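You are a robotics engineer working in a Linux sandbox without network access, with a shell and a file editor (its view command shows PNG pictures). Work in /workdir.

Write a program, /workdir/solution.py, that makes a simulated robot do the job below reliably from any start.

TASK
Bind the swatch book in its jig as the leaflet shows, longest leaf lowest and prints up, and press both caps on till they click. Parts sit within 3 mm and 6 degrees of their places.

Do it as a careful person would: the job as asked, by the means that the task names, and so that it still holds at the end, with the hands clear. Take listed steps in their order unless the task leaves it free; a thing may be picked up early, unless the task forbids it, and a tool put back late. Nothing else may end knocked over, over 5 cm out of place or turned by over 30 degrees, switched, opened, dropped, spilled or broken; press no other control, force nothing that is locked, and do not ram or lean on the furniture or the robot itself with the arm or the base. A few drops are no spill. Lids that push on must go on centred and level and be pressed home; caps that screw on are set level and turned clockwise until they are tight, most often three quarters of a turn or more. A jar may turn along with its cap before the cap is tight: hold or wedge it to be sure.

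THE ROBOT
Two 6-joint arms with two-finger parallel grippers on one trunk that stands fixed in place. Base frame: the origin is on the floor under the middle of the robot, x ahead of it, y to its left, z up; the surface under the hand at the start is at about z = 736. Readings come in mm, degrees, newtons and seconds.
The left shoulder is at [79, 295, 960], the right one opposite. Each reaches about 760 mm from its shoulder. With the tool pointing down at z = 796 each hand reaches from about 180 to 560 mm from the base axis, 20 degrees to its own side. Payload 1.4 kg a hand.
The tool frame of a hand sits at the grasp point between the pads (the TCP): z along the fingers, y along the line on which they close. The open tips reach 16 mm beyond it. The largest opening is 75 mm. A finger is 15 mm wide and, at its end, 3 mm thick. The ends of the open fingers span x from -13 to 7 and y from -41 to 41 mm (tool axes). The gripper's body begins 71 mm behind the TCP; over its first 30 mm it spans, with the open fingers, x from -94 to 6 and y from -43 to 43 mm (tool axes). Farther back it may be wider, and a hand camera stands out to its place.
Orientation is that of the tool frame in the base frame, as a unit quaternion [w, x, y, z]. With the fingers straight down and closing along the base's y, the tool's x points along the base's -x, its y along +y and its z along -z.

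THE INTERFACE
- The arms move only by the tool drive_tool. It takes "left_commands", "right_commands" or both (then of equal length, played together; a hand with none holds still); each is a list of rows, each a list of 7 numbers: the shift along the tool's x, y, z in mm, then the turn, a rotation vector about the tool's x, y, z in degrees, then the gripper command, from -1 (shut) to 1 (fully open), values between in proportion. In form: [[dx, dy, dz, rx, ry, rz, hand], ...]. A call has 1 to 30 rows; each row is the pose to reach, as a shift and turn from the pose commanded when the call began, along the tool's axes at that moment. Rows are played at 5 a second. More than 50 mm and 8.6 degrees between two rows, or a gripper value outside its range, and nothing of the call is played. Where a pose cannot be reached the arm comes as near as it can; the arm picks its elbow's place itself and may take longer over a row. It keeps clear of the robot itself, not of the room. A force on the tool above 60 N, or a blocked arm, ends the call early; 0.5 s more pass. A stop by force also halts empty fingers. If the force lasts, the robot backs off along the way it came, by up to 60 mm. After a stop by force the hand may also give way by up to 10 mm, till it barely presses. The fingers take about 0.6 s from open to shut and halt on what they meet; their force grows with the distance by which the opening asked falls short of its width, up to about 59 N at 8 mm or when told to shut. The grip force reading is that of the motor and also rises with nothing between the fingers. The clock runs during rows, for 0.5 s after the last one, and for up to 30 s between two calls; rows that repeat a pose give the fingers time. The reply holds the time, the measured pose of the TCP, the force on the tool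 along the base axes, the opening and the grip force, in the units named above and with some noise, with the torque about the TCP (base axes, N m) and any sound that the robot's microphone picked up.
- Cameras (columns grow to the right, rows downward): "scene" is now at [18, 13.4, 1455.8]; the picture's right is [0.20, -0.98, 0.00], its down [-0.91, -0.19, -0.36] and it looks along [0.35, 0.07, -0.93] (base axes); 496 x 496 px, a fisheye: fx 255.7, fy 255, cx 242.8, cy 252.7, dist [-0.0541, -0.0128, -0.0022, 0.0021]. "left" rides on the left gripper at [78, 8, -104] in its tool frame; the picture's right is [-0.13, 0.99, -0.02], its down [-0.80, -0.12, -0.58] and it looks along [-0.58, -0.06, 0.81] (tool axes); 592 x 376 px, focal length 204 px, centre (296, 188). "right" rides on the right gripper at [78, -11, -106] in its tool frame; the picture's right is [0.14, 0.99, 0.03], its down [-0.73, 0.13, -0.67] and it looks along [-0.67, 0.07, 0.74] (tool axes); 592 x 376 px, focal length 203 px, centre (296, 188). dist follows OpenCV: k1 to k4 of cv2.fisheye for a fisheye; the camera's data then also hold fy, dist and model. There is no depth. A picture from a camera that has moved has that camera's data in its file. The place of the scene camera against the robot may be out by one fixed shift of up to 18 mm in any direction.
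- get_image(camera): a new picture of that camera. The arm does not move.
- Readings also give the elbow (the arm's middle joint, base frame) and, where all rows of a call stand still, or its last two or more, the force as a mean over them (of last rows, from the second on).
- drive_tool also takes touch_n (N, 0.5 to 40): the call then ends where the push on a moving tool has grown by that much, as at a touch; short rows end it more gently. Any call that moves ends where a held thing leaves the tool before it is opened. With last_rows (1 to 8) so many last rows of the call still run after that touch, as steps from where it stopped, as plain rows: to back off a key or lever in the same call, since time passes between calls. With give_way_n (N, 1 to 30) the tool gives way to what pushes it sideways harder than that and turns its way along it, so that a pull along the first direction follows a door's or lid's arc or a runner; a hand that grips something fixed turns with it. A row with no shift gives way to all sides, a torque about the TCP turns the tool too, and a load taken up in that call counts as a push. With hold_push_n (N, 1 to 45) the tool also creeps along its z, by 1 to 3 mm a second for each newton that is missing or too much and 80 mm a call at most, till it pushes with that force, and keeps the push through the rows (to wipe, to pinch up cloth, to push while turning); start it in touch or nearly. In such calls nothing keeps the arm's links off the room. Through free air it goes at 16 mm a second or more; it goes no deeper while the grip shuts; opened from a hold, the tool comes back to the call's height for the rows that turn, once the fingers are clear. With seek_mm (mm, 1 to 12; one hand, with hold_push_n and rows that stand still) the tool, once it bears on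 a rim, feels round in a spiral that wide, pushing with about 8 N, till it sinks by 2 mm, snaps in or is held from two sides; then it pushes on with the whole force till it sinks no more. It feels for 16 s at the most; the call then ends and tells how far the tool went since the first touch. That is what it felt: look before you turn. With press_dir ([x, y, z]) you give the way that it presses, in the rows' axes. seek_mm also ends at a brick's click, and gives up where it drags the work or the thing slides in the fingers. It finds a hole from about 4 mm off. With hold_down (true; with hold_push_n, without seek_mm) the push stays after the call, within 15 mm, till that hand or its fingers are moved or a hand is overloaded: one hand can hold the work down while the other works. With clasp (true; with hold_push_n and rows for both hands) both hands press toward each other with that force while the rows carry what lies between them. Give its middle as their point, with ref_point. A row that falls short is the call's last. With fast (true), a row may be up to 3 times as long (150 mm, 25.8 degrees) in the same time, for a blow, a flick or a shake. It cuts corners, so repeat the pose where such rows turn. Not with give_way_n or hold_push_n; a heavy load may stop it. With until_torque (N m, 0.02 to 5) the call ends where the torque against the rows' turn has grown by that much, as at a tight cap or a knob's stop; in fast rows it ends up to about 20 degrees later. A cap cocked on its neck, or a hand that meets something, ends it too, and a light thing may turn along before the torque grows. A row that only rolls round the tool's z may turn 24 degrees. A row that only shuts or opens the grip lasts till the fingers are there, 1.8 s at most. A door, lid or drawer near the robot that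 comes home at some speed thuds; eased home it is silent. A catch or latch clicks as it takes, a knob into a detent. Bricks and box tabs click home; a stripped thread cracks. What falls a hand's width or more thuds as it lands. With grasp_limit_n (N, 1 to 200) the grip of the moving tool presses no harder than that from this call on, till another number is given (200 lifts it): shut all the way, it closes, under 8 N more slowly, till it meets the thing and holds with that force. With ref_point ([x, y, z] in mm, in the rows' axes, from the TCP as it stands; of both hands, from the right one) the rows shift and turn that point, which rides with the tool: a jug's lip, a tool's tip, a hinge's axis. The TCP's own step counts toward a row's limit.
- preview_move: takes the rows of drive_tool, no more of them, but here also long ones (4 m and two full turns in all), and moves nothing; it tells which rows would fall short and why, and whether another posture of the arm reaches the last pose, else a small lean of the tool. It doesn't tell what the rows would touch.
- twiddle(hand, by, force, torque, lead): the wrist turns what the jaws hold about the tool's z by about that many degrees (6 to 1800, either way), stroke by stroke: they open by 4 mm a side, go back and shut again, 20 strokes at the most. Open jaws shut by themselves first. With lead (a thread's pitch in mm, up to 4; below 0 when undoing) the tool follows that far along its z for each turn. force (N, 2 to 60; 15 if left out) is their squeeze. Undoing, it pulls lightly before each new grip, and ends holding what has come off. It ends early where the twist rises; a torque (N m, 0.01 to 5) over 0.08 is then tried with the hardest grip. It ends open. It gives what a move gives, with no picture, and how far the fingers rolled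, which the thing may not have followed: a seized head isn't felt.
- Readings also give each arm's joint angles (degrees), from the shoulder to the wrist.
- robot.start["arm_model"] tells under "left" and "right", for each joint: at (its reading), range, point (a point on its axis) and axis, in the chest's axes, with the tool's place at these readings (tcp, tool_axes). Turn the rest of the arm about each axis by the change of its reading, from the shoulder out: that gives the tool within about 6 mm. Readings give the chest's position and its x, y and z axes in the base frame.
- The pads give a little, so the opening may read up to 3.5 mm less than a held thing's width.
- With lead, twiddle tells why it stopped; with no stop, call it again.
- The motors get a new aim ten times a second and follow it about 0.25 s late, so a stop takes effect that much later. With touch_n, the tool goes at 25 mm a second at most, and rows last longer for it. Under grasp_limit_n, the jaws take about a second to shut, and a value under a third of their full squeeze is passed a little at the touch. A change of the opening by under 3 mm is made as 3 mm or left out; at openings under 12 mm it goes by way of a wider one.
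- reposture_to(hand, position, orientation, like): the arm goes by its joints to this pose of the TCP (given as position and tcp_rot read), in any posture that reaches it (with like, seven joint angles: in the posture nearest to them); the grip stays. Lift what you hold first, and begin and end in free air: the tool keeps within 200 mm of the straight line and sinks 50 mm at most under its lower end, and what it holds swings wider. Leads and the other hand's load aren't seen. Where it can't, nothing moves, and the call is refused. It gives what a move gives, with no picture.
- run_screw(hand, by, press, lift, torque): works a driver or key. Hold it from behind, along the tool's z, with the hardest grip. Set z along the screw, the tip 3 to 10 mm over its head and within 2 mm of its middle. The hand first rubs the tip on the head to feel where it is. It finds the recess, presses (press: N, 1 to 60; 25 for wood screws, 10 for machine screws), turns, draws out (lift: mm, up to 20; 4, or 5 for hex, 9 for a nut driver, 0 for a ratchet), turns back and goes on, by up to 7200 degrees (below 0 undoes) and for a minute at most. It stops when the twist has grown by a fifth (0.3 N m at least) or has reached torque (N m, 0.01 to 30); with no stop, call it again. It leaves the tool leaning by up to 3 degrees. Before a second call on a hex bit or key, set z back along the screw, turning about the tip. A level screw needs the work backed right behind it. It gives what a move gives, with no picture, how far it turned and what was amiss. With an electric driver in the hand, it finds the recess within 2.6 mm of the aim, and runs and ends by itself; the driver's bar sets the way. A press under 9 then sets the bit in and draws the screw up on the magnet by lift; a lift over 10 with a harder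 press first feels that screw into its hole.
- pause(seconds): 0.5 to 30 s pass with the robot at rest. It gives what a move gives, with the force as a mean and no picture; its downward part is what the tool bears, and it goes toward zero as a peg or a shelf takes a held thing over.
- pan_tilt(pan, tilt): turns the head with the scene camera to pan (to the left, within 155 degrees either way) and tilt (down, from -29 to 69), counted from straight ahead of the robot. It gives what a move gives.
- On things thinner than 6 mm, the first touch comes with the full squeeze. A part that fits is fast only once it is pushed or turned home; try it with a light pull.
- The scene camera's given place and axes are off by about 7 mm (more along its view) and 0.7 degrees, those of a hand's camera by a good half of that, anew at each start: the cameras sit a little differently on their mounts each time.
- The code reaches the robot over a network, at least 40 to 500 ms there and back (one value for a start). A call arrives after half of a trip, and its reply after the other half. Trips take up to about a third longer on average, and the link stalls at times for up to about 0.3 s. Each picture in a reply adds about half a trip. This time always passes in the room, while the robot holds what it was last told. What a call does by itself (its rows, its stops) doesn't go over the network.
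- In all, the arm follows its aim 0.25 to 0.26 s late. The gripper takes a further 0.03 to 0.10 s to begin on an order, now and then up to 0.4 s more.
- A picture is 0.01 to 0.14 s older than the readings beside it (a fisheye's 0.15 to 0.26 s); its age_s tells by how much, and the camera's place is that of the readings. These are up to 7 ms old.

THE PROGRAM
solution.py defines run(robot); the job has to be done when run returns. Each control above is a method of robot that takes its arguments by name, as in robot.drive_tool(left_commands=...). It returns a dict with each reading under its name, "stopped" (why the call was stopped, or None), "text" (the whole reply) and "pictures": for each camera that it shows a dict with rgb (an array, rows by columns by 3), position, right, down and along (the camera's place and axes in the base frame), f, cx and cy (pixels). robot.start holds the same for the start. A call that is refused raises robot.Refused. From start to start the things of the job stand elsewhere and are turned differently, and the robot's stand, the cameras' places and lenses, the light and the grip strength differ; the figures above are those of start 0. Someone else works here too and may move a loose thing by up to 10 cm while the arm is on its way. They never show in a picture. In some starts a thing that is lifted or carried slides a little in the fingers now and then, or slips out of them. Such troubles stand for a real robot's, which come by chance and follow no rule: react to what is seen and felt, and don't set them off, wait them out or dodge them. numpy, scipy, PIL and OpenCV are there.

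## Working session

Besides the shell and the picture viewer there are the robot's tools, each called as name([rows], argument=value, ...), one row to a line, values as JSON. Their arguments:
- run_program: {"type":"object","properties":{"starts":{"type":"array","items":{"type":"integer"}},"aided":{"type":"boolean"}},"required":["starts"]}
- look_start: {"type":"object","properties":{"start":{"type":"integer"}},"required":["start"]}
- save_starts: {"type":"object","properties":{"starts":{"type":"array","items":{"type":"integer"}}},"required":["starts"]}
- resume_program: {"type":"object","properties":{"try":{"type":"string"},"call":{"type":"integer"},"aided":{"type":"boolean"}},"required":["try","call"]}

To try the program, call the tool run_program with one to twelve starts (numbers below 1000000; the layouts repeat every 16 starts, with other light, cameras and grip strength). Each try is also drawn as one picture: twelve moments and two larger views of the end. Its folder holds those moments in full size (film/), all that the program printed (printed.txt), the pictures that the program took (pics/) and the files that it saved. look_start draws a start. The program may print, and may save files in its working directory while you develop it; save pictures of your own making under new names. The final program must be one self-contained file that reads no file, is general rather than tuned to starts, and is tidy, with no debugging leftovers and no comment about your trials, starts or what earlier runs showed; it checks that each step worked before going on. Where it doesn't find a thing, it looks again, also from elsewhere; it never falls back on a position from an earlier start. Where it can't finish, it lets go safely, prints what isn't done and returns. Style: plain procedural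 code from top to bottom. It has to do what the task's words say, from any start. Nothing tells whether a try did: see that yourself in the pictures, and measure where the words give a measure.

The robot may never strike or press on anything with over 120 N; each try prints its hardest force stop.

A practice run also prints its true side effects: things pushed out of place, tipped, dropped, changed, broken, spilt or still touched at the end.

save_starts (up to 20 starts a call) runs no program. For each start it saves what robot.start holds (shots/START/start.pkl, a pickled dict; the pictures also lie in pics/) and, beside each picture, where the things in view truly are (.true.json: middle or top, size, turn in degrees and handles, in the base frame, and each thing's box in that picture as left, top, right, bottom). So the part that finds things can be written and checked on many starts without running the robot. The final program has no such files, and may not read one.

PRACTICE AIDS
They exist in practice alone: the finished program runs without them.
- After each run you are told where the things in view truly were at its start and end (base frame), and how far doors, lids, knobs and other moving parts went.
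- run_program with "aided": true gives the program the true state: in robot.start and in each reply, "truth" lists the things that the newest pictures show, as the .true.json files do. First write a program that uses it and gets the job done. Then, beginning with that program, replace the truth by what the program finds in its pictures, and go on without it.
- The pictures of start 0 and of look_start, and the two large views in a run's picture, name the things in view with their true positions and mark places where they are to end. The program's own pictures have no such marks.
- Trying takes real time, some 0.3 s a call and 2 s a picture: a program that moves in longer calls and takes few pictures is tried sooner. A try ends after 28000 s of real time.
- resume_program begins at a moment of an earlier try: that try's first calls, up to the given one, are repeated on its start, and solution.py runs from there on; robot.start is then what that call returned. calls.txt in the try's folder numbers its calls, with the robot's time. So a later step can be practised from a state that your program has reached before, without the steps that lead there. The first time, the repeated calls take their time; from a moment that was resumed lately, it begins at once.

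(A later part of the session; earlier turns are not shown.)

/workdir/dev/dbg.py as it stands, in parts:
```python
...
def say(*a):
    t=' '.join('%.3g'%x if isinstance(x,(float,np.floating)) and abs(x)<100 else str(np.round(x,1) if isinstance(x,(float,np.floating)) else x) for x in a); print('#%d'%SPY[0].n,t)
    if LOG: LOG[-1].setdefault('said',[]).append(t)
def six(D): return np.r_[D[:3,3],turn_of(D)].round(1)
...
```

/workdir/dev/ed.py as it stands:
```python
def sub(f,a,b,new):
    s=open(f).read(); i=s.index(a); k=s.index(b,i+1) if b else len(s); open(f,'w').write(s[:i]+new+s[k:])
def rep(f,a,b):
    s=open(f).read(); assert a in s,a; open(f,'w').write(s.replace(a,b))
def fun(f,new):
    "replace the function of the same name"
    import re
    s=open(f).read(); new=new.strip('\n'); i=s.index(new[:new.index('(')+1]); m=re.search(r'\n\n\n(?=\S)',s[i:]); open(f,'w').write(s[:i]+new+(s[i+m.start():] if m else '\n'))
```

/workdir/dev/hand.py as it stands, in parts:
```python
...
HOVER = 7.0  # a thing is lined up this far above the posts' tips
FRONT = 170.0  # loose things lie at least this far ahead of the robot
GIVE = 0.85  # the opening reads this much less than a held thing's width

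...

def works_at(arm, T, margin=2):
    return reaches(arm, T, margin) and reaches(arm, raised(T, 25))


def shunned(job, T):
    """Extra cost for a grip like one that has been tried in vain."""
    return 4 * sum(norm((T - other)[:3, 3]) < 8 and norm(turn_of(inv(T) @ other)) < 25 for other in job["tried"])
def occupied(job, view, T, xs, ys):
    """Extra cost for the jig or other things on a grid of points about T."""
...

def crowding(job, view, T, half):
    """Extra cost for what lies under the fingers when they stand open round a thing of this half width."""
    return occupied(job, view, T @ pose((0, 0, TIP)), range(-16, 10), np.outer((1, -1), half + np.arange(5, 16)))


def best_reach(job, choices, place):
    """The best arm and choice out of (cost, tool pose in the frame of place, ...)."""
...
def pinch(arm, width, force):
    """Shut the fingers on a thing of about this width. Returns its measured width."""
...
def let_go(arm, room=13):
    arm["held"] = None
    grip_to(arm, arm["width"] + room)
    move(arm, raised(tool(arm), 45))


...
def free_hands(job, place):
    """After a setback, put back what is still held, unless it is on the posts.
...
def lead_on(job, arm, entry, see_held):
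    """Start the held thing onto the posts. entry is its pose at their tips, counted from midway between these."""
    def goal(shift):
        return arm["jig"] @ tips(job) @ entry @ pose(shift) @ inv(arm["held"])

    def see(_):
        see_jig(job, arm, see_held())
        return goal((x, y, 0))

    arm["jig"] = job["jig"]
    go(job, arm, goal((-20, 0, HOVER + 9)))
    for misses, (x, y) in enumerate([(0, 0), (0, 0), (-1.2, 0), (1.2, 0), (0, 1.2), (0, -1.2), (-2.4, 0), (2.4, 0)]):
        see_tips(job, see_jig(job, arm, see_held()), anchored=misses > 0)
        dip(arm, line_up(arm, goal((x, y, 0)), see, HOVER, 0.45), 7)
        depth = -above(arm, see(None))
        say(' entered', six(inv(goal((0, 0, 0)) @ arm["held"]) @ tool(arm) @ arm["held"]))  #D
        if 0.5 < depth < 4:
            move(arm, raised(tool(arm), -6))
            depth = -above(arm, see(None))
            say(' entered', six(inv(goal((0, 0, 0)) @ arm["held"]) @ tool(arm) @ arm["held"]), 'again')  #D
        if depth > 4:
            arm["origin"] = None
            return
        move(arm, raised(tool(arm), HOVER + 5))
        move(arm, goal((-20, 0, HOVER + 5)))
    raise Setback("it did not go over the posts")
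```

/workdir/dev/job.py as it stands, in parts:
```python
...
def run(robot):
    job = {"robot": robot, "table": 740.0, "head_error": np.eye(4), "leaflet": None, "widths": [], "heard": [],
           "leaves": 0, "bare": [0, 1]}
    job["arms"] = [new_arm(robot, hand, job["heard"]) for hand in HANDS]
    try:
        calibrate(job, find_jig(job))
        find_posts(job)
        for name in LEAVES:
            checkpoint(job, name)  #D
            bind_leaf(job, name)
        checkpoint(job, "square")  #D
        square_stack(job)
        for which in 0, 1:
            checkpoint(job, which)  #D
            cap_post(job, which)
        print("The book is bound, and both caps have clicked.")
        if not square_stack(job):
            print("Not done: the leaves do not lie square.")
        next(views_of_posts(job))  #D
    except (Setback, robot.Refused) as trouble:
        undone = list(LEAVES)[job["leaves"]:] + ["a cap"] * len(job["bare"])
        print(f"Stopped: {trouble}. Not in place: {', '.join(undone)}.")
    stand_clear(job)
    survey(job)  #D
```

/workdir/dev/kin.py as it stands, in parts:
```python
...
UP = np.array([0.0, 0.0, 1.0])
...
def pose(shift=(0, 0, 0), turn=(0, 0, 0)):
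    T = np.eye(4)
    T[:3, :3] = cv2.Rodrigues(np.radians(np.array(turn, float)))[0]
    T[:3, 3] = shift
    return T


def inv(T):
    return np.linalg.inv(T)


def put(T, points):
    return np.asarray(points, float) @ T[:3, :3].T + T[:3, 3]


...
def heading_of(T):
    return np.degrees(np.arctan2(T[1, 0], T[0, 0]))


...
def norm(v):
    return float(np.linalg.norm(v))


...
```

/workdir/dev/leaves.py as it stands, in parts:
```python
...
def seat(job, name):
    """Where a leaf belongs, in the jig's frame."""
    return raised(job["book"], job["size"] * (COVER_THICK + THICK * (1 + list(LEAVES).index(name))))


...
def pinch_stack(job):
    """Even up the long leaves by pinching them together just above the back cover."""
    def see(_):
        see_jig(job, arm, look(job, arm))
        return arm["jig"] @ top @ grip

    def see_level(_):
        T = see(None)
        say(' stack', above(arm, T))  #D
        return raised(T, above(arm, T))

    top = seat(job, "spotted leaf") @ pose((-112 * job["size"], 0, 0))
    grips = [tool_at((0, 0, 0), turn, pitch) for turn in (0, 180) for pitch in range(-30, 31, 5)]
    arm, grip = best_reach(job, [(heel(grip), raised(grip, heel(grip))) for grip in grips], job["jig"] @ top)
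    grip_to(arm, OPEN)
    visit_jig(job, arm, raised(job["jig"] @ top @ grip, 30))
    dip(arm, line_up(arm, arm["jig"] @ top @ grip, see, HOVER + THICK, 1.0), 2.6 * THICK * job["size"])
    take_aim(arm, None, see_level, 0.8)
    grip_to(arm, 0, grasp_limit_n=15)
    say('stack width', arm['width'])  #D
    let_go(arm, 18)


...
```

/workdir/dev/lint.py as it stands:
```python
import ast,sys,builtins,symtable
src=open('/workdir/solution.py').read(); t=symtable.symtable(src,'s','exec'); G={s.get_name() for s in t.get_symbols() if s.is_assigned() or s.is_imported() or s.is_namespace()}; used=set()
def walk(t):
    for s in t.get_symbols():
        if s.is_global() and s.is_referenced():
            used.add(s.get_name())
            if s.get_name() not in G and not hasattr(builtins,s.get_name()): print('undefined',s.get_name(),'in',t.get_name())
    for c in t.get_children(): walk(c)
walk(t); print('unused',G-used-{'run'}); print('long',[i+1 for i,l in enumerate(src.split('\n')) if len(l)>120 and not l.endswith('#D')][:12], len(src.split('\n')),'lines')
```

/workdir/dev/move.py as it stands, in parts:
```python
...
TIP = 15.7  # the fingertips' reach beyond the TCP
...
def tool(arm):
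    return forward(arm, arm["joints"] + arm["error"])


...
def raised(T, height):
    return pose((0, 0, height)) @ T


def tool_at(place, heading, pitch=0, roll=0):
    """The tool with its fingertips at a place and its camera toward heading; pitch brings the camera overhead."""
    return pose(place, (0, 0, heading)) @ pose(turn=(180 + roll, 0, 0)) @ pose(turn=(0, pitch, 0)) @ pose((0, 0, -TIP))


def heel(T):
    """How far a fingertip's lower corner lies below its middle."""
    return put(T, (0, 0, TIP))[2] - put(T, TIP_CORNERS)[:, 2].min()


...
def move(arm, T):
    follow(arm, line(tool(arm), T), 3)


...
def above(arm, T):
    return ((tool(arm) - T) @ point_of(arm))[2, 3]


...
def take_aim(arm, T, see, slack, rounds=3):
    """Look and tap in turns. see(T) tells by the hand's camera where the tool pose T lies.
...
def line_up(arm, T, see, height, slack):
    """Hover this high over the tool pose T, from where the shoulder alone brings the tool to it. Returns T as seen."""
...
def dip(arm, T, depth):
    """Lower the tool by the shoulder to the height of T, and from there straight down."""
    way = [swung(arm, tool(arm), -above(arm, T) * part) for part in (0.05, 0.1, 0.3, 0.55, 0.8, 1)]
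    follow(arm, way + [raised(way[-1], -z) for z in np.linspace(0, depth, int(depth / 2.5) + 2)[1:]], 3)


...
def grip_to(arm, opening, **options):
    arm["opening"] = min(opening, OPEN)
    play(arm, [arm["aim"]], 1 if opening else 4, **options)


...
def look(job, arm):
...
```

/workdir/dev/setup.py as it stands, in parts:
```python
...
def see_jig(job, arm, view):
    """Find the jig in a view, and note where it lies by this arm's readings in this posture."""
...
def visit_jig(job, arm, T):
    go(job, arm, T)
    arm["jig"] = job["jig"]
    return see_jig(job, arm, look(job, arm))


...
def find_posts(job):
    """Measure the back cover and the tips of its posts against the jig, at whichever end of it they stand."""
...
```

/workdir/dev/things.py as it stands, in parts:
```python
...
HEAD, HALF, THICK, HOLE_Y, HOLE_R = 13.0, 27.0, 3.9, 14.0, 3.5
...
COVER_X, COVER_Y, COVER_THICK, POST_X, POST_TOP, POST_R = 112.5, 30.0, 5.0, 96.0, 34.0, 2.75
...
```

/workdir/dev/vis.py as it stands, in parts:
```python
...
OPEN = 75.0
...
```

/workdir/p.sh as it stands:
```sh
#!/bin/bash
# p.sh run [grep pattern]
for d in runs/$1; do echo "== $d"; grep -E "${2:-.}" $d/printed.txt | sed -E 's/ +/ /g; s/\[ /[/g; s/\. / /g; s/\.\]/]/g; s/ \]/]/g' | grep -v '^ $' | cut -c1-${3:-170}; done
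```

View /workdir/pics/a.png

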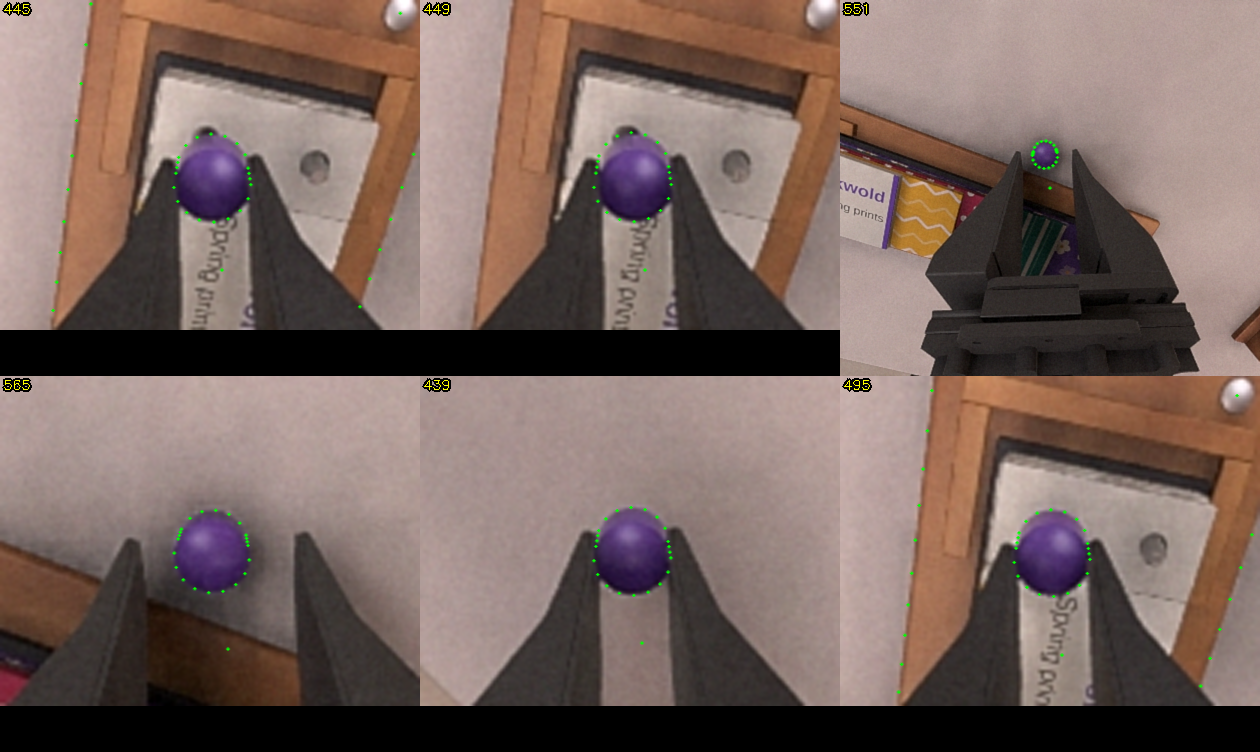

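```bash
cd /workdir/dev; cat > /tmp/e.py <<'P'
from ed import *
rep('hand.py','FRONT = 170.0  # loose things lie at least this far ahead of the robot\n','FRONT, FLANK = 170.0, 480.0  # beyond these, ahead or to the side, a thing is clear of the robot\'s stand\n')
fun('hand.py','''
def works_at(arm, T, margin=2):
    """Whether the hand gets to a pose and just above it, with its camera looking past the robot's stand."""
    x, y, _ = put(T, arm["mount"][:3, 3])
    return (x > FRONT or abs(y) > FLANK) and reaches(arm, T, margin) and reaches(arm, raised(T, 25))
''')
fun('hand.py','''
def crowding(job, view, T, half):
    """Extra cost for what lies under the open fingers and their sloping backs, round a thing of this half width."""
    along, across = np.arange(-16 - 60 * max(0, T[2, 0]), 10), np.outer((1, -1), half + np.arange(5, 16))
    return occupied(job, view, T @ pose((0, 0, TIP)), along, across)
''')
sub('hand.py','''        depth = -above(arm, see(None))
        say(' entered\'''','''            arm["origin"] = None''','''        off = (tool(arm) - see(None)) @ arm["held"]
        say(' entered', six(inv(goal((0, 0, 0)) @ arm["held"]) @ tool(arm) @ arm["held"]))  #D
        if -4 < off[2, 3] < -0.5:
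            move(arm, raised(tool(arm), -6))
            off = (tool(arm) - see(None)) @ arm["held"]
            say(' entered', six(inv(goal((0, 0, 0)) @ arm["held"]) @ tool(arm) @ arm["held"]), 'again')  #D
        if off[2, 3] < -4 and norm(off[:2, 3]) < 3:
''')
rep('caps.py','if quality < 0.4:','if quality < 0.2:')
rep('setup.py','''    for spread, reaches in ((3, 3, 3, 0.5, 0.5, 0.7), (8, 4)), ((8, 8, 8, 1, 1, 2), (16, 10, 6, 3)):''',
'''    rise = 3 if arm["jig"] is job["jig"] else 1
    for spread, reaches in ((3, 3, rise, 0.5, 0.5, 0.7), (8, 4)), ((8, 8, 2.5 * rise, 1, 1, 2), (16, 10, 6, 3)):''')
fun('leaves.py','''
def pinch_stack(job):
    """Even up the long leaves by pinching them together just above the back cover."""
    arm = straddle(job, seat(job, "spotted leaf") @ pose((-112 * job["size"], 0, 0)), 2.6 * THICK * job["size"])
    grip_to(arm, 0, grasp_limit_n=15)
    say('stack width', arm['width'])  #D
    let_go(arm, 18)
''')
rep('hand.py','def lead_on(','''def straddle(job, top, depth):
    """Set open fingers on both sides of the book, this deep below a pose in the jig's frame. Returns their arm."""
    def see(_):
        see_jig(job, arm, look(job, arm))
        return arm["jig"] @ top @ grip

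    def see_level(_):
        T = see(None)
        say(' stack', above(arm, T))  #D
        return raised(T, above(arm, T))

    grips = [tool_at((0, 0, 0), turn, pitch) for turn in (0, 180) for pitch in range(-30, 31, 5)]
    arm, grip = best_reach(job, [(heel(grip), raised(grip, heel(grip))) for grip in grips], job["jig"] @ top)
    grip_to(arm, OPEN)
    visit_jig(job, arm, raised(job["jig"] @ top @ grip, 30))
    dip(arm, line_up(arm, arm["jig"] @ top @ grip, see, HOVER + THICK, 1.0), depth)
    take_aim(arm, None, see_level, 0.8)
    return arm


def centre_cover(job):
    """Slide a back cover that juts out over the jig's rim back toward the middle, where the fences still bear it."""
    for _ in range(3):
        middle = pose((-job["size"] * POST_X, 0, job["size"] * COVER_THICK))
        (x, y, z), due = job["book"][:3, 3], job["size"] * POST_X
        if x < due + 6 and abs(y) < 8.5:
            return
        goal = pose((min(x, due + 2), np.clip(y, -3, 3), z), UP * np.clip(heading_of(job["book"]), -1, 1))
        try:
            arm = straddle(job, job["book"] @ middle, 3.5)
            pinch(arm, 2 * COVER_Y * job["size"], 15)
            move(arm, raised(arm["jig"] @ goal @ inv(arm["jig"] @ job["book"]) @ tool(arm), 3))
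        except Setback as setback:
            say('SETBACK', setback)  #D
            print(f"back cover: {setback}")
        free_hands(job, None)
        find_posts(job)


def lead_on(''')
rep('job.py','''        find_posts(job)
''','''        find_posts(job)
        centre_cover(job)
''')
rep('job.py','"leaves": 0, "bare": [0, 1]}','"tried": [], "leaves": 0, "bare": [0, 1]}')
P
PYTHONPATH=$PYTHONPATH:. python3 /tmp/e.py && cd .. && ./build.sh setup hand leaves caps job dbg && python3 dev/lint.py
```

```text
unused set()
long [474, 500, 541, 1119, 1299, 1352, 1364, 1399, 1407, 1433, 1646, 1660] 1858 lines
```

run_program(starts=[1615,1631,1618,1602], aided=true)

```text
start 1615: the program ran to its end; ended at 362 s after 134 calls; force stops 0; side effects: none; picture: runs/045_start1615/film.png
truly, at the start (base frame, mm): floral swatch leaf middle [529.0, 156.0, 757.0], turned -70.0 degrees; striped swatch leaf middle [421.0, -378.0, 757.0], turned 73.0 degrees; spotted swatch leaf middle [613.0, 187.0, 757.0], turned -70.0 degrees; zigzag swatch leaf middle [444.0, 126.0, 757.0], turned -70.0 degrees; title cover middle [510.0, -408.0, 757.0], turned -108.0 degrees; post cap middle [389.0, -105.0, 741.0], turned -170.0 degrees; short leaf rest middle [465.0, -391.0, 744.0], turned -107.0 degrees; long leaf rest middle [529.0, 156.0, 744.0], turned -70.0 degrees
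truly, at the end (base frame, mm): floral swatch leaf middle [529.0, 156.0, 757.0], turned -70.0 degrees; striped swatch leaf middle [421.0, -378.0, 757.0], turned 73.0 degrees; spotted swatch leaf middle [613.0, 187.0, 757.0], turned -70.0 degrees; zigzag swatch leaf middle [444.0, 126.0, 757.0], turned -70.0 degrees; title cover middle [510.0, -408.0, 757.0], turned -108.0 degrees; post cap middle [598.0, -326.0, 741.0], turned -83.0 degrees; short leaf rest middle [465.0, -391.0, 744.0], turned -107.0 degrees

start 1631: the program ran to its end; ended at 3210 s after 1640 calls; force stops 0; side effects: none; picture: runs/045_start1631/film.png
truly, at the start (base frame, mm): floral swatch leaf middle [529.0, 156.0, 757.0], turned -70.0 degrees; striped swatch leaf middle [421.0, -377.0, 757.0], turned 73.0 degrees; spotted swatch leaf middle [613.0, 187.0, 757.0], turned -70.0 degrees; zigzag swatch leaf middle [444.0, 126.0, 757.0], turned -70.0 degrees; title cover middle [510.0, -408.0, 757.0], turned -108.0 degrees; post cap middle [598.0, -326.0, 741.0], turned -83.0 degrees; post cap middle [389.0, -105.0, 741.0], turned -170.0 degrees; back cover middle [531.0, -108.0, 762.0], turned -93.0 degrees; short leaf rest middle [465.0, -391.0, 744.0], turned -107.0 degrees; long leaf rest middle [529.0, 156.0, 744.0], turned -70.0 degrees
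truly, at the end (base frame, mm): floral swatch leaf middle [532.0, -106.0, 751.0], turned -93.0 degrees; striped swatch leaf middle [533.0, -87.0, 755.0], turned -93.0 degrees; spotted swatch leaf middle [534.0, -69.0, 760.0], turned -93.0 degrees; zigzag swatch leaf middle [535.0, -51.0, 764.0], turned -93.0 degrees; title cover middle [537.0, -31.0, 768.0], turned -93.0 degrees; short leaf rest middle [468.0, -389.0, 744.0], turned -106.0 degrees

start 1618: the program ran to its end; ended at 1498 s after 1274 calls; force stops 0; side effects: none; picture: runs/045_start1618/film.png
truly, at the start (base frame, mm): floral swatch leaf middle [289.0, 464.0, 757.0], turned -73.0 degrees; striped swatch leaf middle [372.0, -198.0, 759.0], turned 75.0 degrees; spotted swatch leaf middle [375.0, 491.0, 754.0], turned -72.0 degrees; zigzag swatch leaf middle [202.0, 438.0, 750.0], turned -75.0 degrees; title cover middle [465.0, -223.0, 759.0], turned 68.0 degrees; post cap middle [443.0, 72.0, 744.0], turned -15.0 degrees; post cap middle [281.0, 13.0, 744.0], turned 123.0 degrees; short leaf rest middle [417.0, -210.0, 747.0], turned -105.0 degrees; long leaf rest middle [346.0, 455.0, 746.0], turned -108.0 degrees; back cover middle [371.0, 123.0, 760.0], turned -83.0 degrees
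truly, at the end (base frame, mm): floral swatch leaf middle [370.0, 126.0, 750.0], turned -83.0 degrees; striped swatch leaf middle [368.0, 143.0, 754.0], turned -84.0 degrees; spotted swatch leaf middle [367.0, 161.0, 758.0], turned -83.0 degrees; zigzag swatch leaf middle [364.0, 178.0, 762.0], turned -83.0 degrees; title cover middle [362.0, 195.0, 766.0], turned -84.0 degrees; post cap middle [374.0, 222.0, 776.0], turned -75.0 degrees; post cap middle [345.0, 219.0, 776.0], turned 151.0 degrees; long leaf rest middle [351.0, 471.0, 746.0], turned -111.0 degrees; short leaf rest middle [416.0, -210.0, 747.0], turned -105.0 degrees; back cover middle [371.0, 123.0, 760.0], turned -83.0 degrees

start 1602: the program ran to its end; ended at 1304 s after 1369 calls; force stops 0; side effects: none; picture: runs/045_start1602/film.png
truly, at the start (base frame, mm): floral swatch leaf middle [289.0, 464.0, 757.0], turned -73.0 degrees; striped swatch leaf middle [372.0, -198.0, 759.0], turned 75.0 degrees; spotted swatch leaf middle [376.0, 493.0, 754.0], turned -72.0 degrees; zigzag swatch leaf middle [202.0, 438.0, 750.0], turned -75.0 degrees; title cover middle [465.0, -223.0, 759.0], turned 68.0 degrees; post cap middle [443.0, 72.0, 744.0], turned -15.0 degrees; post cap middle [281.0, 13.0, 744.0], turned 123.0 degrees; long leaf rest middle [346.0, 455.0, 746.0], turned -108.0 degrees; short leaf rest middle [417.0, -210.0, 747.0], turned -105.0 degrees; back cover middle [371.0, 123.0, 760.0], turned -83.0 degrees
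truly, at the end (base frame, mm): floral swatch leaf middle [370.0, 126.0, 750.0], turned -84.0 degrees; striped swatch leaf middle [368.0, 143.0, 754.0], turned -83.0 degrees; spotted swatch leaf middle [366.0, 160.0, 758.0], turned -83.0 degrees; zigzag swatch leaf middle [364.0, 178.0, 762.0], turned -83.0 degrees; title cover middle [362.0, 196.0, 766.0], turned -84.0 degrees; post cap middle [373.0, 222.0, 776.0], turned -64.0 degrees; post cap middle [345.0, 219.0, 776.0], turned 149.0 degrees; long leaf rest middle [350.0, 456.0, 746.0], turned -110.0 degrees; short leaf rest middle [417.0, -210.0, 747.0], turned -105.0 degrees; back cover middle [371.0, 123.0, 760.0], turned -83.0 degrees
```

```bash
cd /workdir; ls; ls runs | tail -8; ./p.sh '045_start1615' | head -80
```

```text
__pycache__
build.sh
dev
dev_bak4
mont.py
p.sh
pics
resume.sh
runs
shots
solution.py
start0
tab.py
044_start1607
044_start1615
044_start1618
044_start1631
045_start1602
045_start1615
045_start1618
045_start1631
== runs/045_start1615
#11 jig view right 0.755
#13 jig view right 0.891
#16 jig view right 0.741
#18 jig view right 0.835
#18 mount 1 [-1.59 3.15 3.17]
#24 jig view left 0.9
#28 jig view left 0.774
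#32 jig view left 0.951
#34 jig view left 0.787
#34 mount 1 [-4.28 0.42 6.16]
#34 calib [-0.79 -0.7 -0.15 -0.96 -0.85 2.85 -0.68 0.17 -1.04 2.68 1.14 2.21 0.12 5.08 -4.66 0.02] 1.22
#41 cover [112.2 13.8 4 0 0 2.2] 1.07 0.786
#43 tips [112.29 15.61] 0.819 True
#53 hover [-2.2 8.3 -13.5 -0.7 0.3 0.4] taps 4 elbow 63
#54 hover [2.2 6.6 -14.9 -0.2 2 0.3] taps 0 elbow 63
#56 stack -0.158
#58 hover [2 3.6 0.1 1.5 1.4 0.4] taps 2 elbow 63
#59 stack -0.721
#61 hover [-0.7 -0.2 -0 0.9 1.2 -0.2] taps 2 elbow 63
#62 stack -0.941
#64 hover [-1 -0 -0 0.8 1 -0.2] taps 2 elbow 63
#65 width 0.3 64.4
#65 SETBACK the grip missed
back cover: the grip missed
#69 cover [110.7 16.8 4 0 0 0.9] 1.08 0.625
#71 tips [111.57 23.2] 0.142 True
#73 tips [117.44 18.49] 0.0158 True
#75 tips [118.23 19.1] 0.105 True
#79 cover [96 0 0 0 0 0] 1 0.865
#81 tips [96.4 2.6] 0.0652 True
#83 tips [94.2 2.4] 0.0651 True
#85 tips [96 1] 0.0193 True
#89 cover [109.8 16.5 4 0 0 -1.7] 1.07 0.643
#91 tips [117.7 18.89] 0.0689 True
#92 REGAIN right False [-0.33 -2.69 2.11 -1.83 -1.01 -0.45]
#94 tips [116.86 17.52] 0.0624 True
#96 tips [110.64 23.51] 0.103 True
#100 cover [96 0 0 0 0 0] 1 0.867
#101 REGAIN right False [-0.4 2.15 -2.2 -0.01 -0.89 0.61]
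#103 tips [95.8 2.6] 0.129 True
#105 tips [95.4 0.6] 0.055 True
#107 tips [95.8 2.8] 0.0691 True
#110 REGAIN right False [0.55 2.03 -2.03 0.98 0.76 0.82]
#112 cover [110.2 -0.6 4 0 0 -0.3] 1.09 0.625
#114 tips [116.94 -6.82] 0.0574 True
#116 tips [116.14 -6.21] 0.157 True
#118 tips [109.96 -1.98] 0.043 True
#121 REGAIN right False [-0.5 1.92 -1.9 0.86 1 -0.85]
#123 cover [96 0 0 0 0 0] 1 0.788
#125 tips [93.8 1] 0.0403 True
#127 tips [97.2 2.2] 0.0462 True
#129 tips [97 1.6] 0.101 True
Stopped: the posts were not found Not in place: floral leaf, striped leaf, spotted leaf, zigzag leaf, title cover, a cap, a cap.
```

```bash
cd /workdir; cat dev/hand.py
```

```text
# ---------------------------------------------------------------- taking, setting down and leading onto the posts

HOVER = 7.0  # a thing is lined up this far above the posts' tips
FRONT, FLANK = 170.0, 480.0  # beyond these, ahead or to the side, a thing is clear of the robot's stand
GIVE = 0.85  # the opening reads this much less than a held thing's width


def cheapest(ways):
    return sorted(ways, key=lambda way: way[0])


def first(count, ways):
    return list(itertools.islice(ways, count))


def bare_spots(job, corners, headings):
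    """(cost, pose) of places on the table close beside the jig where a thing with this outline can be put down."""
    view, half = survey(job), np.array([340, 200])
    x, y = np.meshgrid(*[np.arange(-h, h, 2.0) for h in half])
    uv, seen = plane_pixels(view, *put(job["jig"], np.dstack([x, y, 0 * x - BOARD_THICK])).transpose(2, 0, 1))
    bare = cv2.medianBlur((seen * (sample(likeness(view, "clutter"), uv) < 0.7)).astype(np.uint8), 3)
    room = 2 * cv2.distanceTransform(np.pad(bare[1:-1, 1:-1], 1), cv2.DIST_L2, 5)
    x, y = np.meshgrid(*np.linspace(corners.min(0)[:2], corners.max(0)[:2], 40).T)
    body, spots = np.dstack([x, y, 0 * x]), []
    for along, side, heading in itertools.product(range(-200, 201, 20), (1, -1), headings):
        row = []
        for out in range(80, 161, 4):
            T = pose((along, side * out, -BOARD_THICK), (0, 0, heading)) @ pose(-corners[:4].mean(0))
            margin = sample(room, (put(T, body)[..., :2] + half) / 2, cv2.INTER_LINEAR).min()
            behind = side * inv(job["jig"])[1, 3] < 0
            if margin > 4:
                row.append((25 / min(margin, 25) + abs(along) / 100 + out / 100 + 2 * behind, job["jig"] @ T))
        spots += cheapest(row)[:1]
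    say('spots', len(spots))  #D
    return cheapest(spots)


def works_at(arm, T, margin=2):
    """Whether the hand gets to a pose and just above it, with its camera looking past the robot's stand."""
    x, y, _ = put(T, arm["mount"][:3, 3])
    return (x > FRONT or abs(y) > FLANK) and reaches(arm, T, margin) and reaches(arm, raised(T, 25))


def shunned(job, T):
    """Extra cost for a grip like one that has been tried in vain."""
    return 4 * sum(norm((T - other)[:3, 3]) < 8 and norm(turn_of(inv(T) @ other)) < 25 for other in job["tried"])


def occupied(job, view, T, xs, ys):
    """Extra cost for the jig or other things on a grid of points about T."""
    x, y = np.meshgrid(xs, ys)
    points = put(levelled(T), np.dstack([x, y, 0 * x]))
    uv, seen = plane_pixels(view, *points.transpose(2, 0, 1))
    over_jig = (abs(put(inv(job["jig"]), points)[..., :2]) < (BOARD_X, BOARD_Y)).all(2)
    return 60 * np.maximum(over_jig, np.where(seen, sample(view["tinted"], uv), 0.1)).mean()


def crowding(job, view, T, half):
    """Extra cost for what lies under the open fingers and their sloping backs, round a thing of this half width."""
    along, across = np.arange(-16 - 60 * max(0, T[2, 0]), 10), np.outer((1, -1), half + np.arange(5, 16))
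    return occupied(job, view, T @ pose((0, 0, TIP)), along, across)


def best_reach(job, choices, place):
    """The best arm and choice out of (cost, tool pose in the frame of place, ...)."""
    ways = cheapest((cost + strain(arm, place @ T) + shunned(job, place @ T), arm, T, more) for arm in job["arms"]
                    for cost, T, *more in choices if works_at(arm, raised(place @ T, -8), 4))
    for _, arm, T, more in ways:
        if unhindered(arm, place @ T):
            job["tried"].append(place @ T)
            return arm, T, *more
    raise Setback("out of reach")


def close_in(arm, T, see, slack, floor, extra=0.5):
    """Bring the open fingers down onto a grip, aiming extra below it.

    What the thing lies on may stop them as far above the grip as floor."""
    for _ in range(7):
        T = line_up(arm, T, see, 13, 1.0)
        dip(arm, raised(T, -extra), 0)
        T = see(T)
        off, high = inv(T) @ tool(arm), above(arm, T)
        say(' high', high, six(off), floor, extra)  #D
        if -slack < high < max(slack + 0.4, (extra > 1.4) * (floor + min(extra, 3))) and (abs(off[:2, 3]) < (4, 3.5)).all():
            return T
        if extra > 3 and high > slack:
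            break
        extra += np.clip(0.5 * high, -1.5, 1.5)
    raise Setback("the fingers did not get into place")


def shove(job, arm, T, see, shift):
    """Bring the shut fingers down to the tool pose T, and push what lies before them by shift."""
    grip_to(arm, 0)
    go(job, arm, raised(T, 45))
    T = line_up(arm, see(T), see, 22, 2.5)
    dip(arm, T, 0)
    say('shove', six(inv(see(T)) @ tool(arm)), arm['force'], shift)  #D
    follow(arm, line(T, pose(shift) @ T), 3)
    say('shoved', look(job, arm)['n'], arm['force'], six(inv(pose(shift) @ T) @ tool(arm)))  #D
    move(arm, pose(40 * UP - shift / 6) @ tool(arm))


def pinch(arm, width, force):
    """Shut the fingers on a thing of about this width. Returns its measured width."""
    grip_to(arm, 0, grasp_limit_n=force)
    say('width', arm['width'], width)  #D
    if abs(arm["width"] + GIVE - width) > 3:
        raise Setback("the grip missed")
    return arm["width"] + GIVE


def lift(arm, held):
    """Raise what the fingers grip, which has the pose held in the tool frame."""
    arm.update(held=held, origin=tool(arm) @ held)
    move(arm, raised(tool(arm), 30))


def let_go(arm, room=13):
    arm["held"] = None
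    grip_to(arm, arm["width"] + room)
    move(arm, raised(tool(arm), 45))


def put_down(job, arm, spot):
    go(job, arm, raised(spot @ inv(arm["held"]), 10))
    move(arm, raised(spot @ inv(arm["held"]), -1))
    let_go(arm)


def free_hands(job, place):
    """After a setback, put back what is still held, unless it is on the posts.

    Returns where to look for the thing that was taken at place."""
    for arm in job["arms"]:
        held, arm["held"] = arm["held"], None
        if held is not None:
            grip_to(arm, 0)
            if arm["width"] > EMPTY and arm["origin"] is not None:
                arm["held"] = held
                place = arm["origin"]
                put_down(job, arm, place)
            else:
                place = levelled(tool(arm) @ held)
                place[2, 3] = job["table"] + 15
        if not arm["opening"]:
            let_go(arm)
    return place


def straddle(job, top, depth):
    """Set open fingers on both sides of the book, this deep below a pose in the jig's frame. Returns their arm."""
    def see(_):
        see_jig(job, arm, look(job, arm))
        return arm["jig"] @ top @ grip

    def see_level(_):
        T = see(None)
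        say(' stack', above(arm, T))  #D
        return raised(T, above(arm, T))

    grips = [tool_at((0, 0, 0), turn, pitch) for turn in (0, 180) for pitch in range(-30, 31, 5)]
    arm, grip = best_reach(job, [(heel(grip), raised(grip, heel(grip))) for grip in grips], job["jig"] @ top)
    grip_to(arm, OPEN)
    visit_jig(job, arm, raised(job["jig"] @ top @ grip, 30))
    dip(arm, line_up(arm, arm["jig"] @ top @ grip, see, HOVER + THICK, 1.0), depth)
    take_aim(arm, None, see_level, 0.8)
    return arm


def centre_cover(job):
    """Slide a back cover that juts out over the jig's rim back toward the middle, where the fences still bear it."""
    for _ in range(3):
        middle = pose((-job["size"] * POST_X, 0, job["size"] * COVER_THICK))
        (x, y, z), due = job["book"][:3, 3], job["size"] * POST_X
        if x < due + 6 and abs(y) < 8.5:
            return
        goal = pose((min(x, due + 2), np.clip(y, -3, 3), z), UP * np.clip(heading_of(job["book"]), -1, 1))
        try:
            arm = straddle(job, job["book"] @ middle, 3.5)
            pinch(arm, 2 * COVER_Y * job["size"], 15)
            move(arm, raised(arm["jig"] @ goal @ inv(arm["jig"] @ job["book"]) @ tool(arm), 3))
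        except Setback as setback:
            say('SETBACK', setback)  #D
            print(f"back cover: {setback}")
        free_hands(job, None)
        find_posts(job)


def lead_on(job, arm, entry, see_held):
    """Start the held thing onto the posts. entry is its pose at their tips, counted from midway between these."""
    def goal(shift):
        return arm["jig"] @ tips(job) @ entry @ pose(shift) @ inv(arm["held"])

    def see(_):
        see_jig(job, arm, see_held())
        return goal((x, y, 0))

    arm["jig"] = job["jig"]
    go(job, arm, goal((-20, 0, HOVER + 9)))
    for misses, (x, y) in enumerate([(0, 0), (0, 0), (-1.2, 0), (1.2, 0), (0, 1.2), (0, -1.2), (-2.4, 0), (2.4, 0)]):
        see_tips(job, see_jig(job, arm, see_held()), anchored=misses > 0)
        dip(arm, line_up(arm, goal((x, y, 0)), see, HOVER, 0.45), 7)
        off = (tool(arm) - see(None)) @ arm["held"]
        say(' entered', six(inv(goal((0, 0, 0)) @ arm["held"]) @ tool(arm) @ arm["held"]))  #D
        if -4 < off[2, 3] < -0.5:
            move(arm, raised(tool(arm), -6))
            off = (tool(arm) - see(None)) @ arm["held"]
            say(' entered', six(inv(goal((0, 0, 0)) @ arm["held"]) @ tool(arm) @ arm["held"]), 'again')  #D
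        if off[2, 3] < -4 and norm(off[:2, 3]) < 3:
            arm["origin"] = None
            return
        move(arm, raised(tool(arm), HOVER + 5))
        move(arm, goal((-20, 0, HOVER + 5)))
    raise Setback("it did not go over the posts")
```

```bash
cd /workdir; ./p.sh '045_start1631' | head -90; cat runs/045_start1615/printed.txt | tail -30 | cut -c1-200; ls runs/045_start1615
```

```text
== runs/045_start1631
#11 jig view right 0.696
#13 jig view right 0.907
#16 jig view right 0.698
#18 jig view right 0.949
#18 mount 1 [0.49 1.52 -7.92]
#24 jig view left 0.644
#28 jig view left 0.836
#32 jig view left 0.822
#35 REGAIN left False [0.4 1.93 -1.85 1.24 0.75 0.58]
#37 jig view left 0.798
#37 mount 1 [5.8 4.24 -0.48]
#37 calib [-0.53 -0.07 0.54 -1.41 -0.73 1.53 -0.71 1.38 -0.35 1.25 0.69 0.8 -9.72 -4.49 -0.05 0.05] 1.12
#43 REGAIN right False [0.41 1.93 -1.76 1.11 0.67 0.48]
#45 cover [111.8 13.9 4 0 0 2.3] 1.07 0.832
#47 tips [111.95 15.34] 0.825 True
#55 hover [-0.5 4.6 -6.9 -1.5 0.2 0.4] taps 2 elbow 65
#56 hover [1.4 3.2 -7.6 -1.2 1.1 -0.3] taps 0 elbow 65
#58 stack -0.0152
#62 hover [0.8 2.5 -0 -1 0.7 -0.2] taps 4 elbow 65
#63 stack -0.589
#64 hover [1.4 0.2 0 -0.3 1 -0.2] taps 1 elbow 65
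#65 width 0 64.1
#65 SETBACK the grip missed
back cover: the grip missed
#69 cover [111.7 13.9 4 0 0 2.3] 1.06 0.811
#71 tips [112.22 15.37] 0.849 True
#81 hover [-7.2 -8.6 -10.6 1.5 -0.8 0] taps 2 elbow 60
#82 hover [-5 -4.1 -11.6 0.4 -0.5 -0.1] taps 0 elbow 61
#84 jig quality 0.486
#84 SETBACK the jig is not where it was expected
back cover: the jig is not where it was expected
#88 cover [112 13.5 4 0 0 2.1] 1.06 0.779
#90 tips [112.15 15.35] 0.854 True
#98 hover [1.8 9 -13.1 -2.2 0.5 0.4] taps 2 elbow 64
#100 hover [2.7 6.4 -13.4 -1.5 1.1 0.1] taps 1 elbow 64
#102 stack -0.032
#105 hover [1.2 2.1 0 -0.5 0.7 0.1] taps 3 elbow 65
#106 stack 0.299
#106 hover [0.3 0.3 0 0 0.9 0] taps 0 elbow 65
#107 width 0 63.7
#107 SETBACK the grip missed
back cover: the grip missed
#111 cover [112 13.4 4 0 0 2] 1.06 0.763
#113 tips [112.1 15.2] 0.827 True
#113 CHECKPOINT floral leaf
#118 scene floral leaf [(1.11, array([500., 253])), (0.88, array([580., 30])), (0.74, array([483., 275])), (0.68, array([592., 7])), (0.64, array([473., 300]))]
#121 found floral leaf 0.888 [494.9 254.1 758.8 2.5 -0.5 110.5]
#125 spots 49
#129 take left [-34.6 0 9.9 177.3 -0 -31.3] 0.908 [495.3 249.4 757.7 1.6 0.4 110.2]
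#134 hover [-7.1 3.2 -10.8 -1.1 0.3 0.7] taps 2 elbow 82
#136 hover [-6.1 5.3 -11 -1.6 0.6 0.8] taps 1 elbow 82
#138 high 1.33 [-0.7 0.4 -1.3 -0.2 1.2 0.3] 8.09 0.5
#139 width 57 57.3
#147 hover [-6.3 3.4 -11.4 -1 -0.2 0.6] taps 2 elbow 83
#148 hover [-7 4.6 -11.4 -1.3 -0.5 0.7] taps 0 elbow 83
#150 high 0.0409 [0.1 -0.6 -0.1 0.1 0.4 0.2] 3.09 0.5
#151 width 57.2 57.9
#153 held [-0.5 0.7 0.4 -0 0.2 0.8]
#166 found floral leaf 0.916 [451.7 -47.2 730.1 0.1 -0.5 85.4]
#169 take right [-41.4 0 12.3 179.8 0 7.9] 0.922 [449 -47.1 729.5 -0.5 -0.6 85.5]
#174 hover [4.2 9.4 -12 -1.3 0.8 0.2] taps 2 elbow 97
#176 hover [5.7 6.6 -12.5 -0.3 1.4 0.2] taps 1 elbow 97
#178 high 1.24 [0.3 1.4 -1.2 1.2 0.2 0.4] 0.5 2.5
#179 width 57.2 58
#181 held [-1.5 -0.4 -1.1 -0 0.1 -0.5]
#183 tips [112.71 15.03] 0.824 True
#190 hover [-3.8 -6.4 6.8 -0.7 -0.9 -0.5] taps 4 elbow 54
#193 hover [2.4 -2.9 10.6 0.4 -2.4 -0.1] taps 2 elbow 54
#198 hover [1.5 -4.1 10.1 0.2 -1.9 -0.3] taps 4 elbow 55
#200 entered [0.4 -0.3 -2.6 0.9 -2.3 0.4]
#202 entered [0.5 -0.4 -2.2 0.8 -2.6 0.3] again
#205 tips [112.89 15.44] 0.645 True
#214 hover [-3.4 -4.8 5.9 -0.7 -0.7 -0.6] taps 6 elbow 55
#217 hover [1.4 -3.2 7.3 -0.3 -1.8 -0.4] taps 2 elbow 55
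#225 hover [1.9 -2.2 7.6 -0.2 -2 0] taps 7 elbow 56
#231 hover [-0.5 -3.8 6.2 -0.8 -0.2 -0.5] taps 3 elbow 56
#233 hover [2.4 -1.2 5.9 -0.5 -1.1 0.2] taps 1 elbow 56
#235 entered [-0.5 0.9 -4.5 -0.2 -1.3 0.3]
#237 down -1.79
#239 hover [-0.6 1.4 0 0.3 0.6 -0.3] taps 2 elbow 57
#240 down -2.29
#240 hover [0.6 0.5 0 0.4 0.1 -0.2] taps 0 elbow 57
#243 REGAIN right False [-0.42 2.07 -1.86 0.82 -1.03 -0.53]
#245 bound floral leaf 0.869 [-0.3 -1.6 -1.3 -0.1 -0.2 -0.6] 1.08
#245 tips [112.25 14.6] 0.821 True
#245 CHECKPOINT striped leaf
#249 scene striped leaf [(1.22, array([409., -463])), (1.04, array([465., -269])), (0.8, array([395., -486])), (0.75, array([466., -242])), (0.63, array([388., -511]))]
#252 found striped leaf 1 [389.2 -466 754.6 -2.1 -1.3 -106.8]
#255 take right [-32.7 0 10.6 179.3 0 15.7] 0.937 [389.1 -464.6 754.2 -0.9 -0.7 -106.9]
#69 cover [110.7  16.8   4.    0.    0.    0.9] 1.08 0.625
#71  tips [111.57  23.2 ] 0.142 True
#73  tips [117.44  18.49] 0.0158 True
#75  tips [118.23  19.1 ] 0.105 True
#79 cover [96.  0.  0.  0.  0.  0.] 1 0.865
#81  tips [96.4  2.6] 0.0652 True
#83  tips [94.2  2.4] 0.0651 True
#85  tips [96.  1.] 0.0193 True
#89 cover [109.8  16.5   4.    0.    0.   -1.7] 1.07 0.643
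#91  tips [117.7   18.89] 0.0689 True
#92 REGAIN right False [-0.33 -2.69  2.11 -1.83 -1.01 -0.45]
#94  tips [116.86  17.52] 0.0624 True
#96  tips [110.64  23.51] 0.103 True
#100 cover [96.  0.  0.  0.  0.  0.] 1 0.867
#101 REGAIN right False [-0.4   2.15 -2.2  -0.01 -0.89  0.61]
#103  tips [95.8  2.6] 0.129 True
#105  tips [95.4  0.6] 0.055 True
#107  tips [95.8  2.8] 0.0691 True
#110 REGAIN right False [ 0.55  2.03 -2.03  0.98  0.76  0.82]
#112 cover [110.2  -0.6   4.    0.    0.   -0.3] 1.09 0.625
#114  tips [116.94  -6.82] 0.0574 True
#116  tips [116.14  -6.21] 0.157 True
#118  tips [109.96  -1.98] 0.043 True
#121 REGAIN right False [-0.5   1.92 -1.9   0.86  1.   -0.85]
#123 cover [96.  0.  0.  0.  0.  0.] 1 0.788
#125  tips [93.8  1. ] 0.0403 True
#127  tips [97.2  2.2] 0.0462 True
#129  tips [97.   1.6] 0.101 True
Stopped: the posts were not found. Not in place: floral leaf, striped leaf, spotted leaf, zigzag leaf, title cover, a cap, a cap.
                                                                                                                                                                                                        
calls.txt
film
film.png
log.pkl
pics
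printed.txt
solution.py
```

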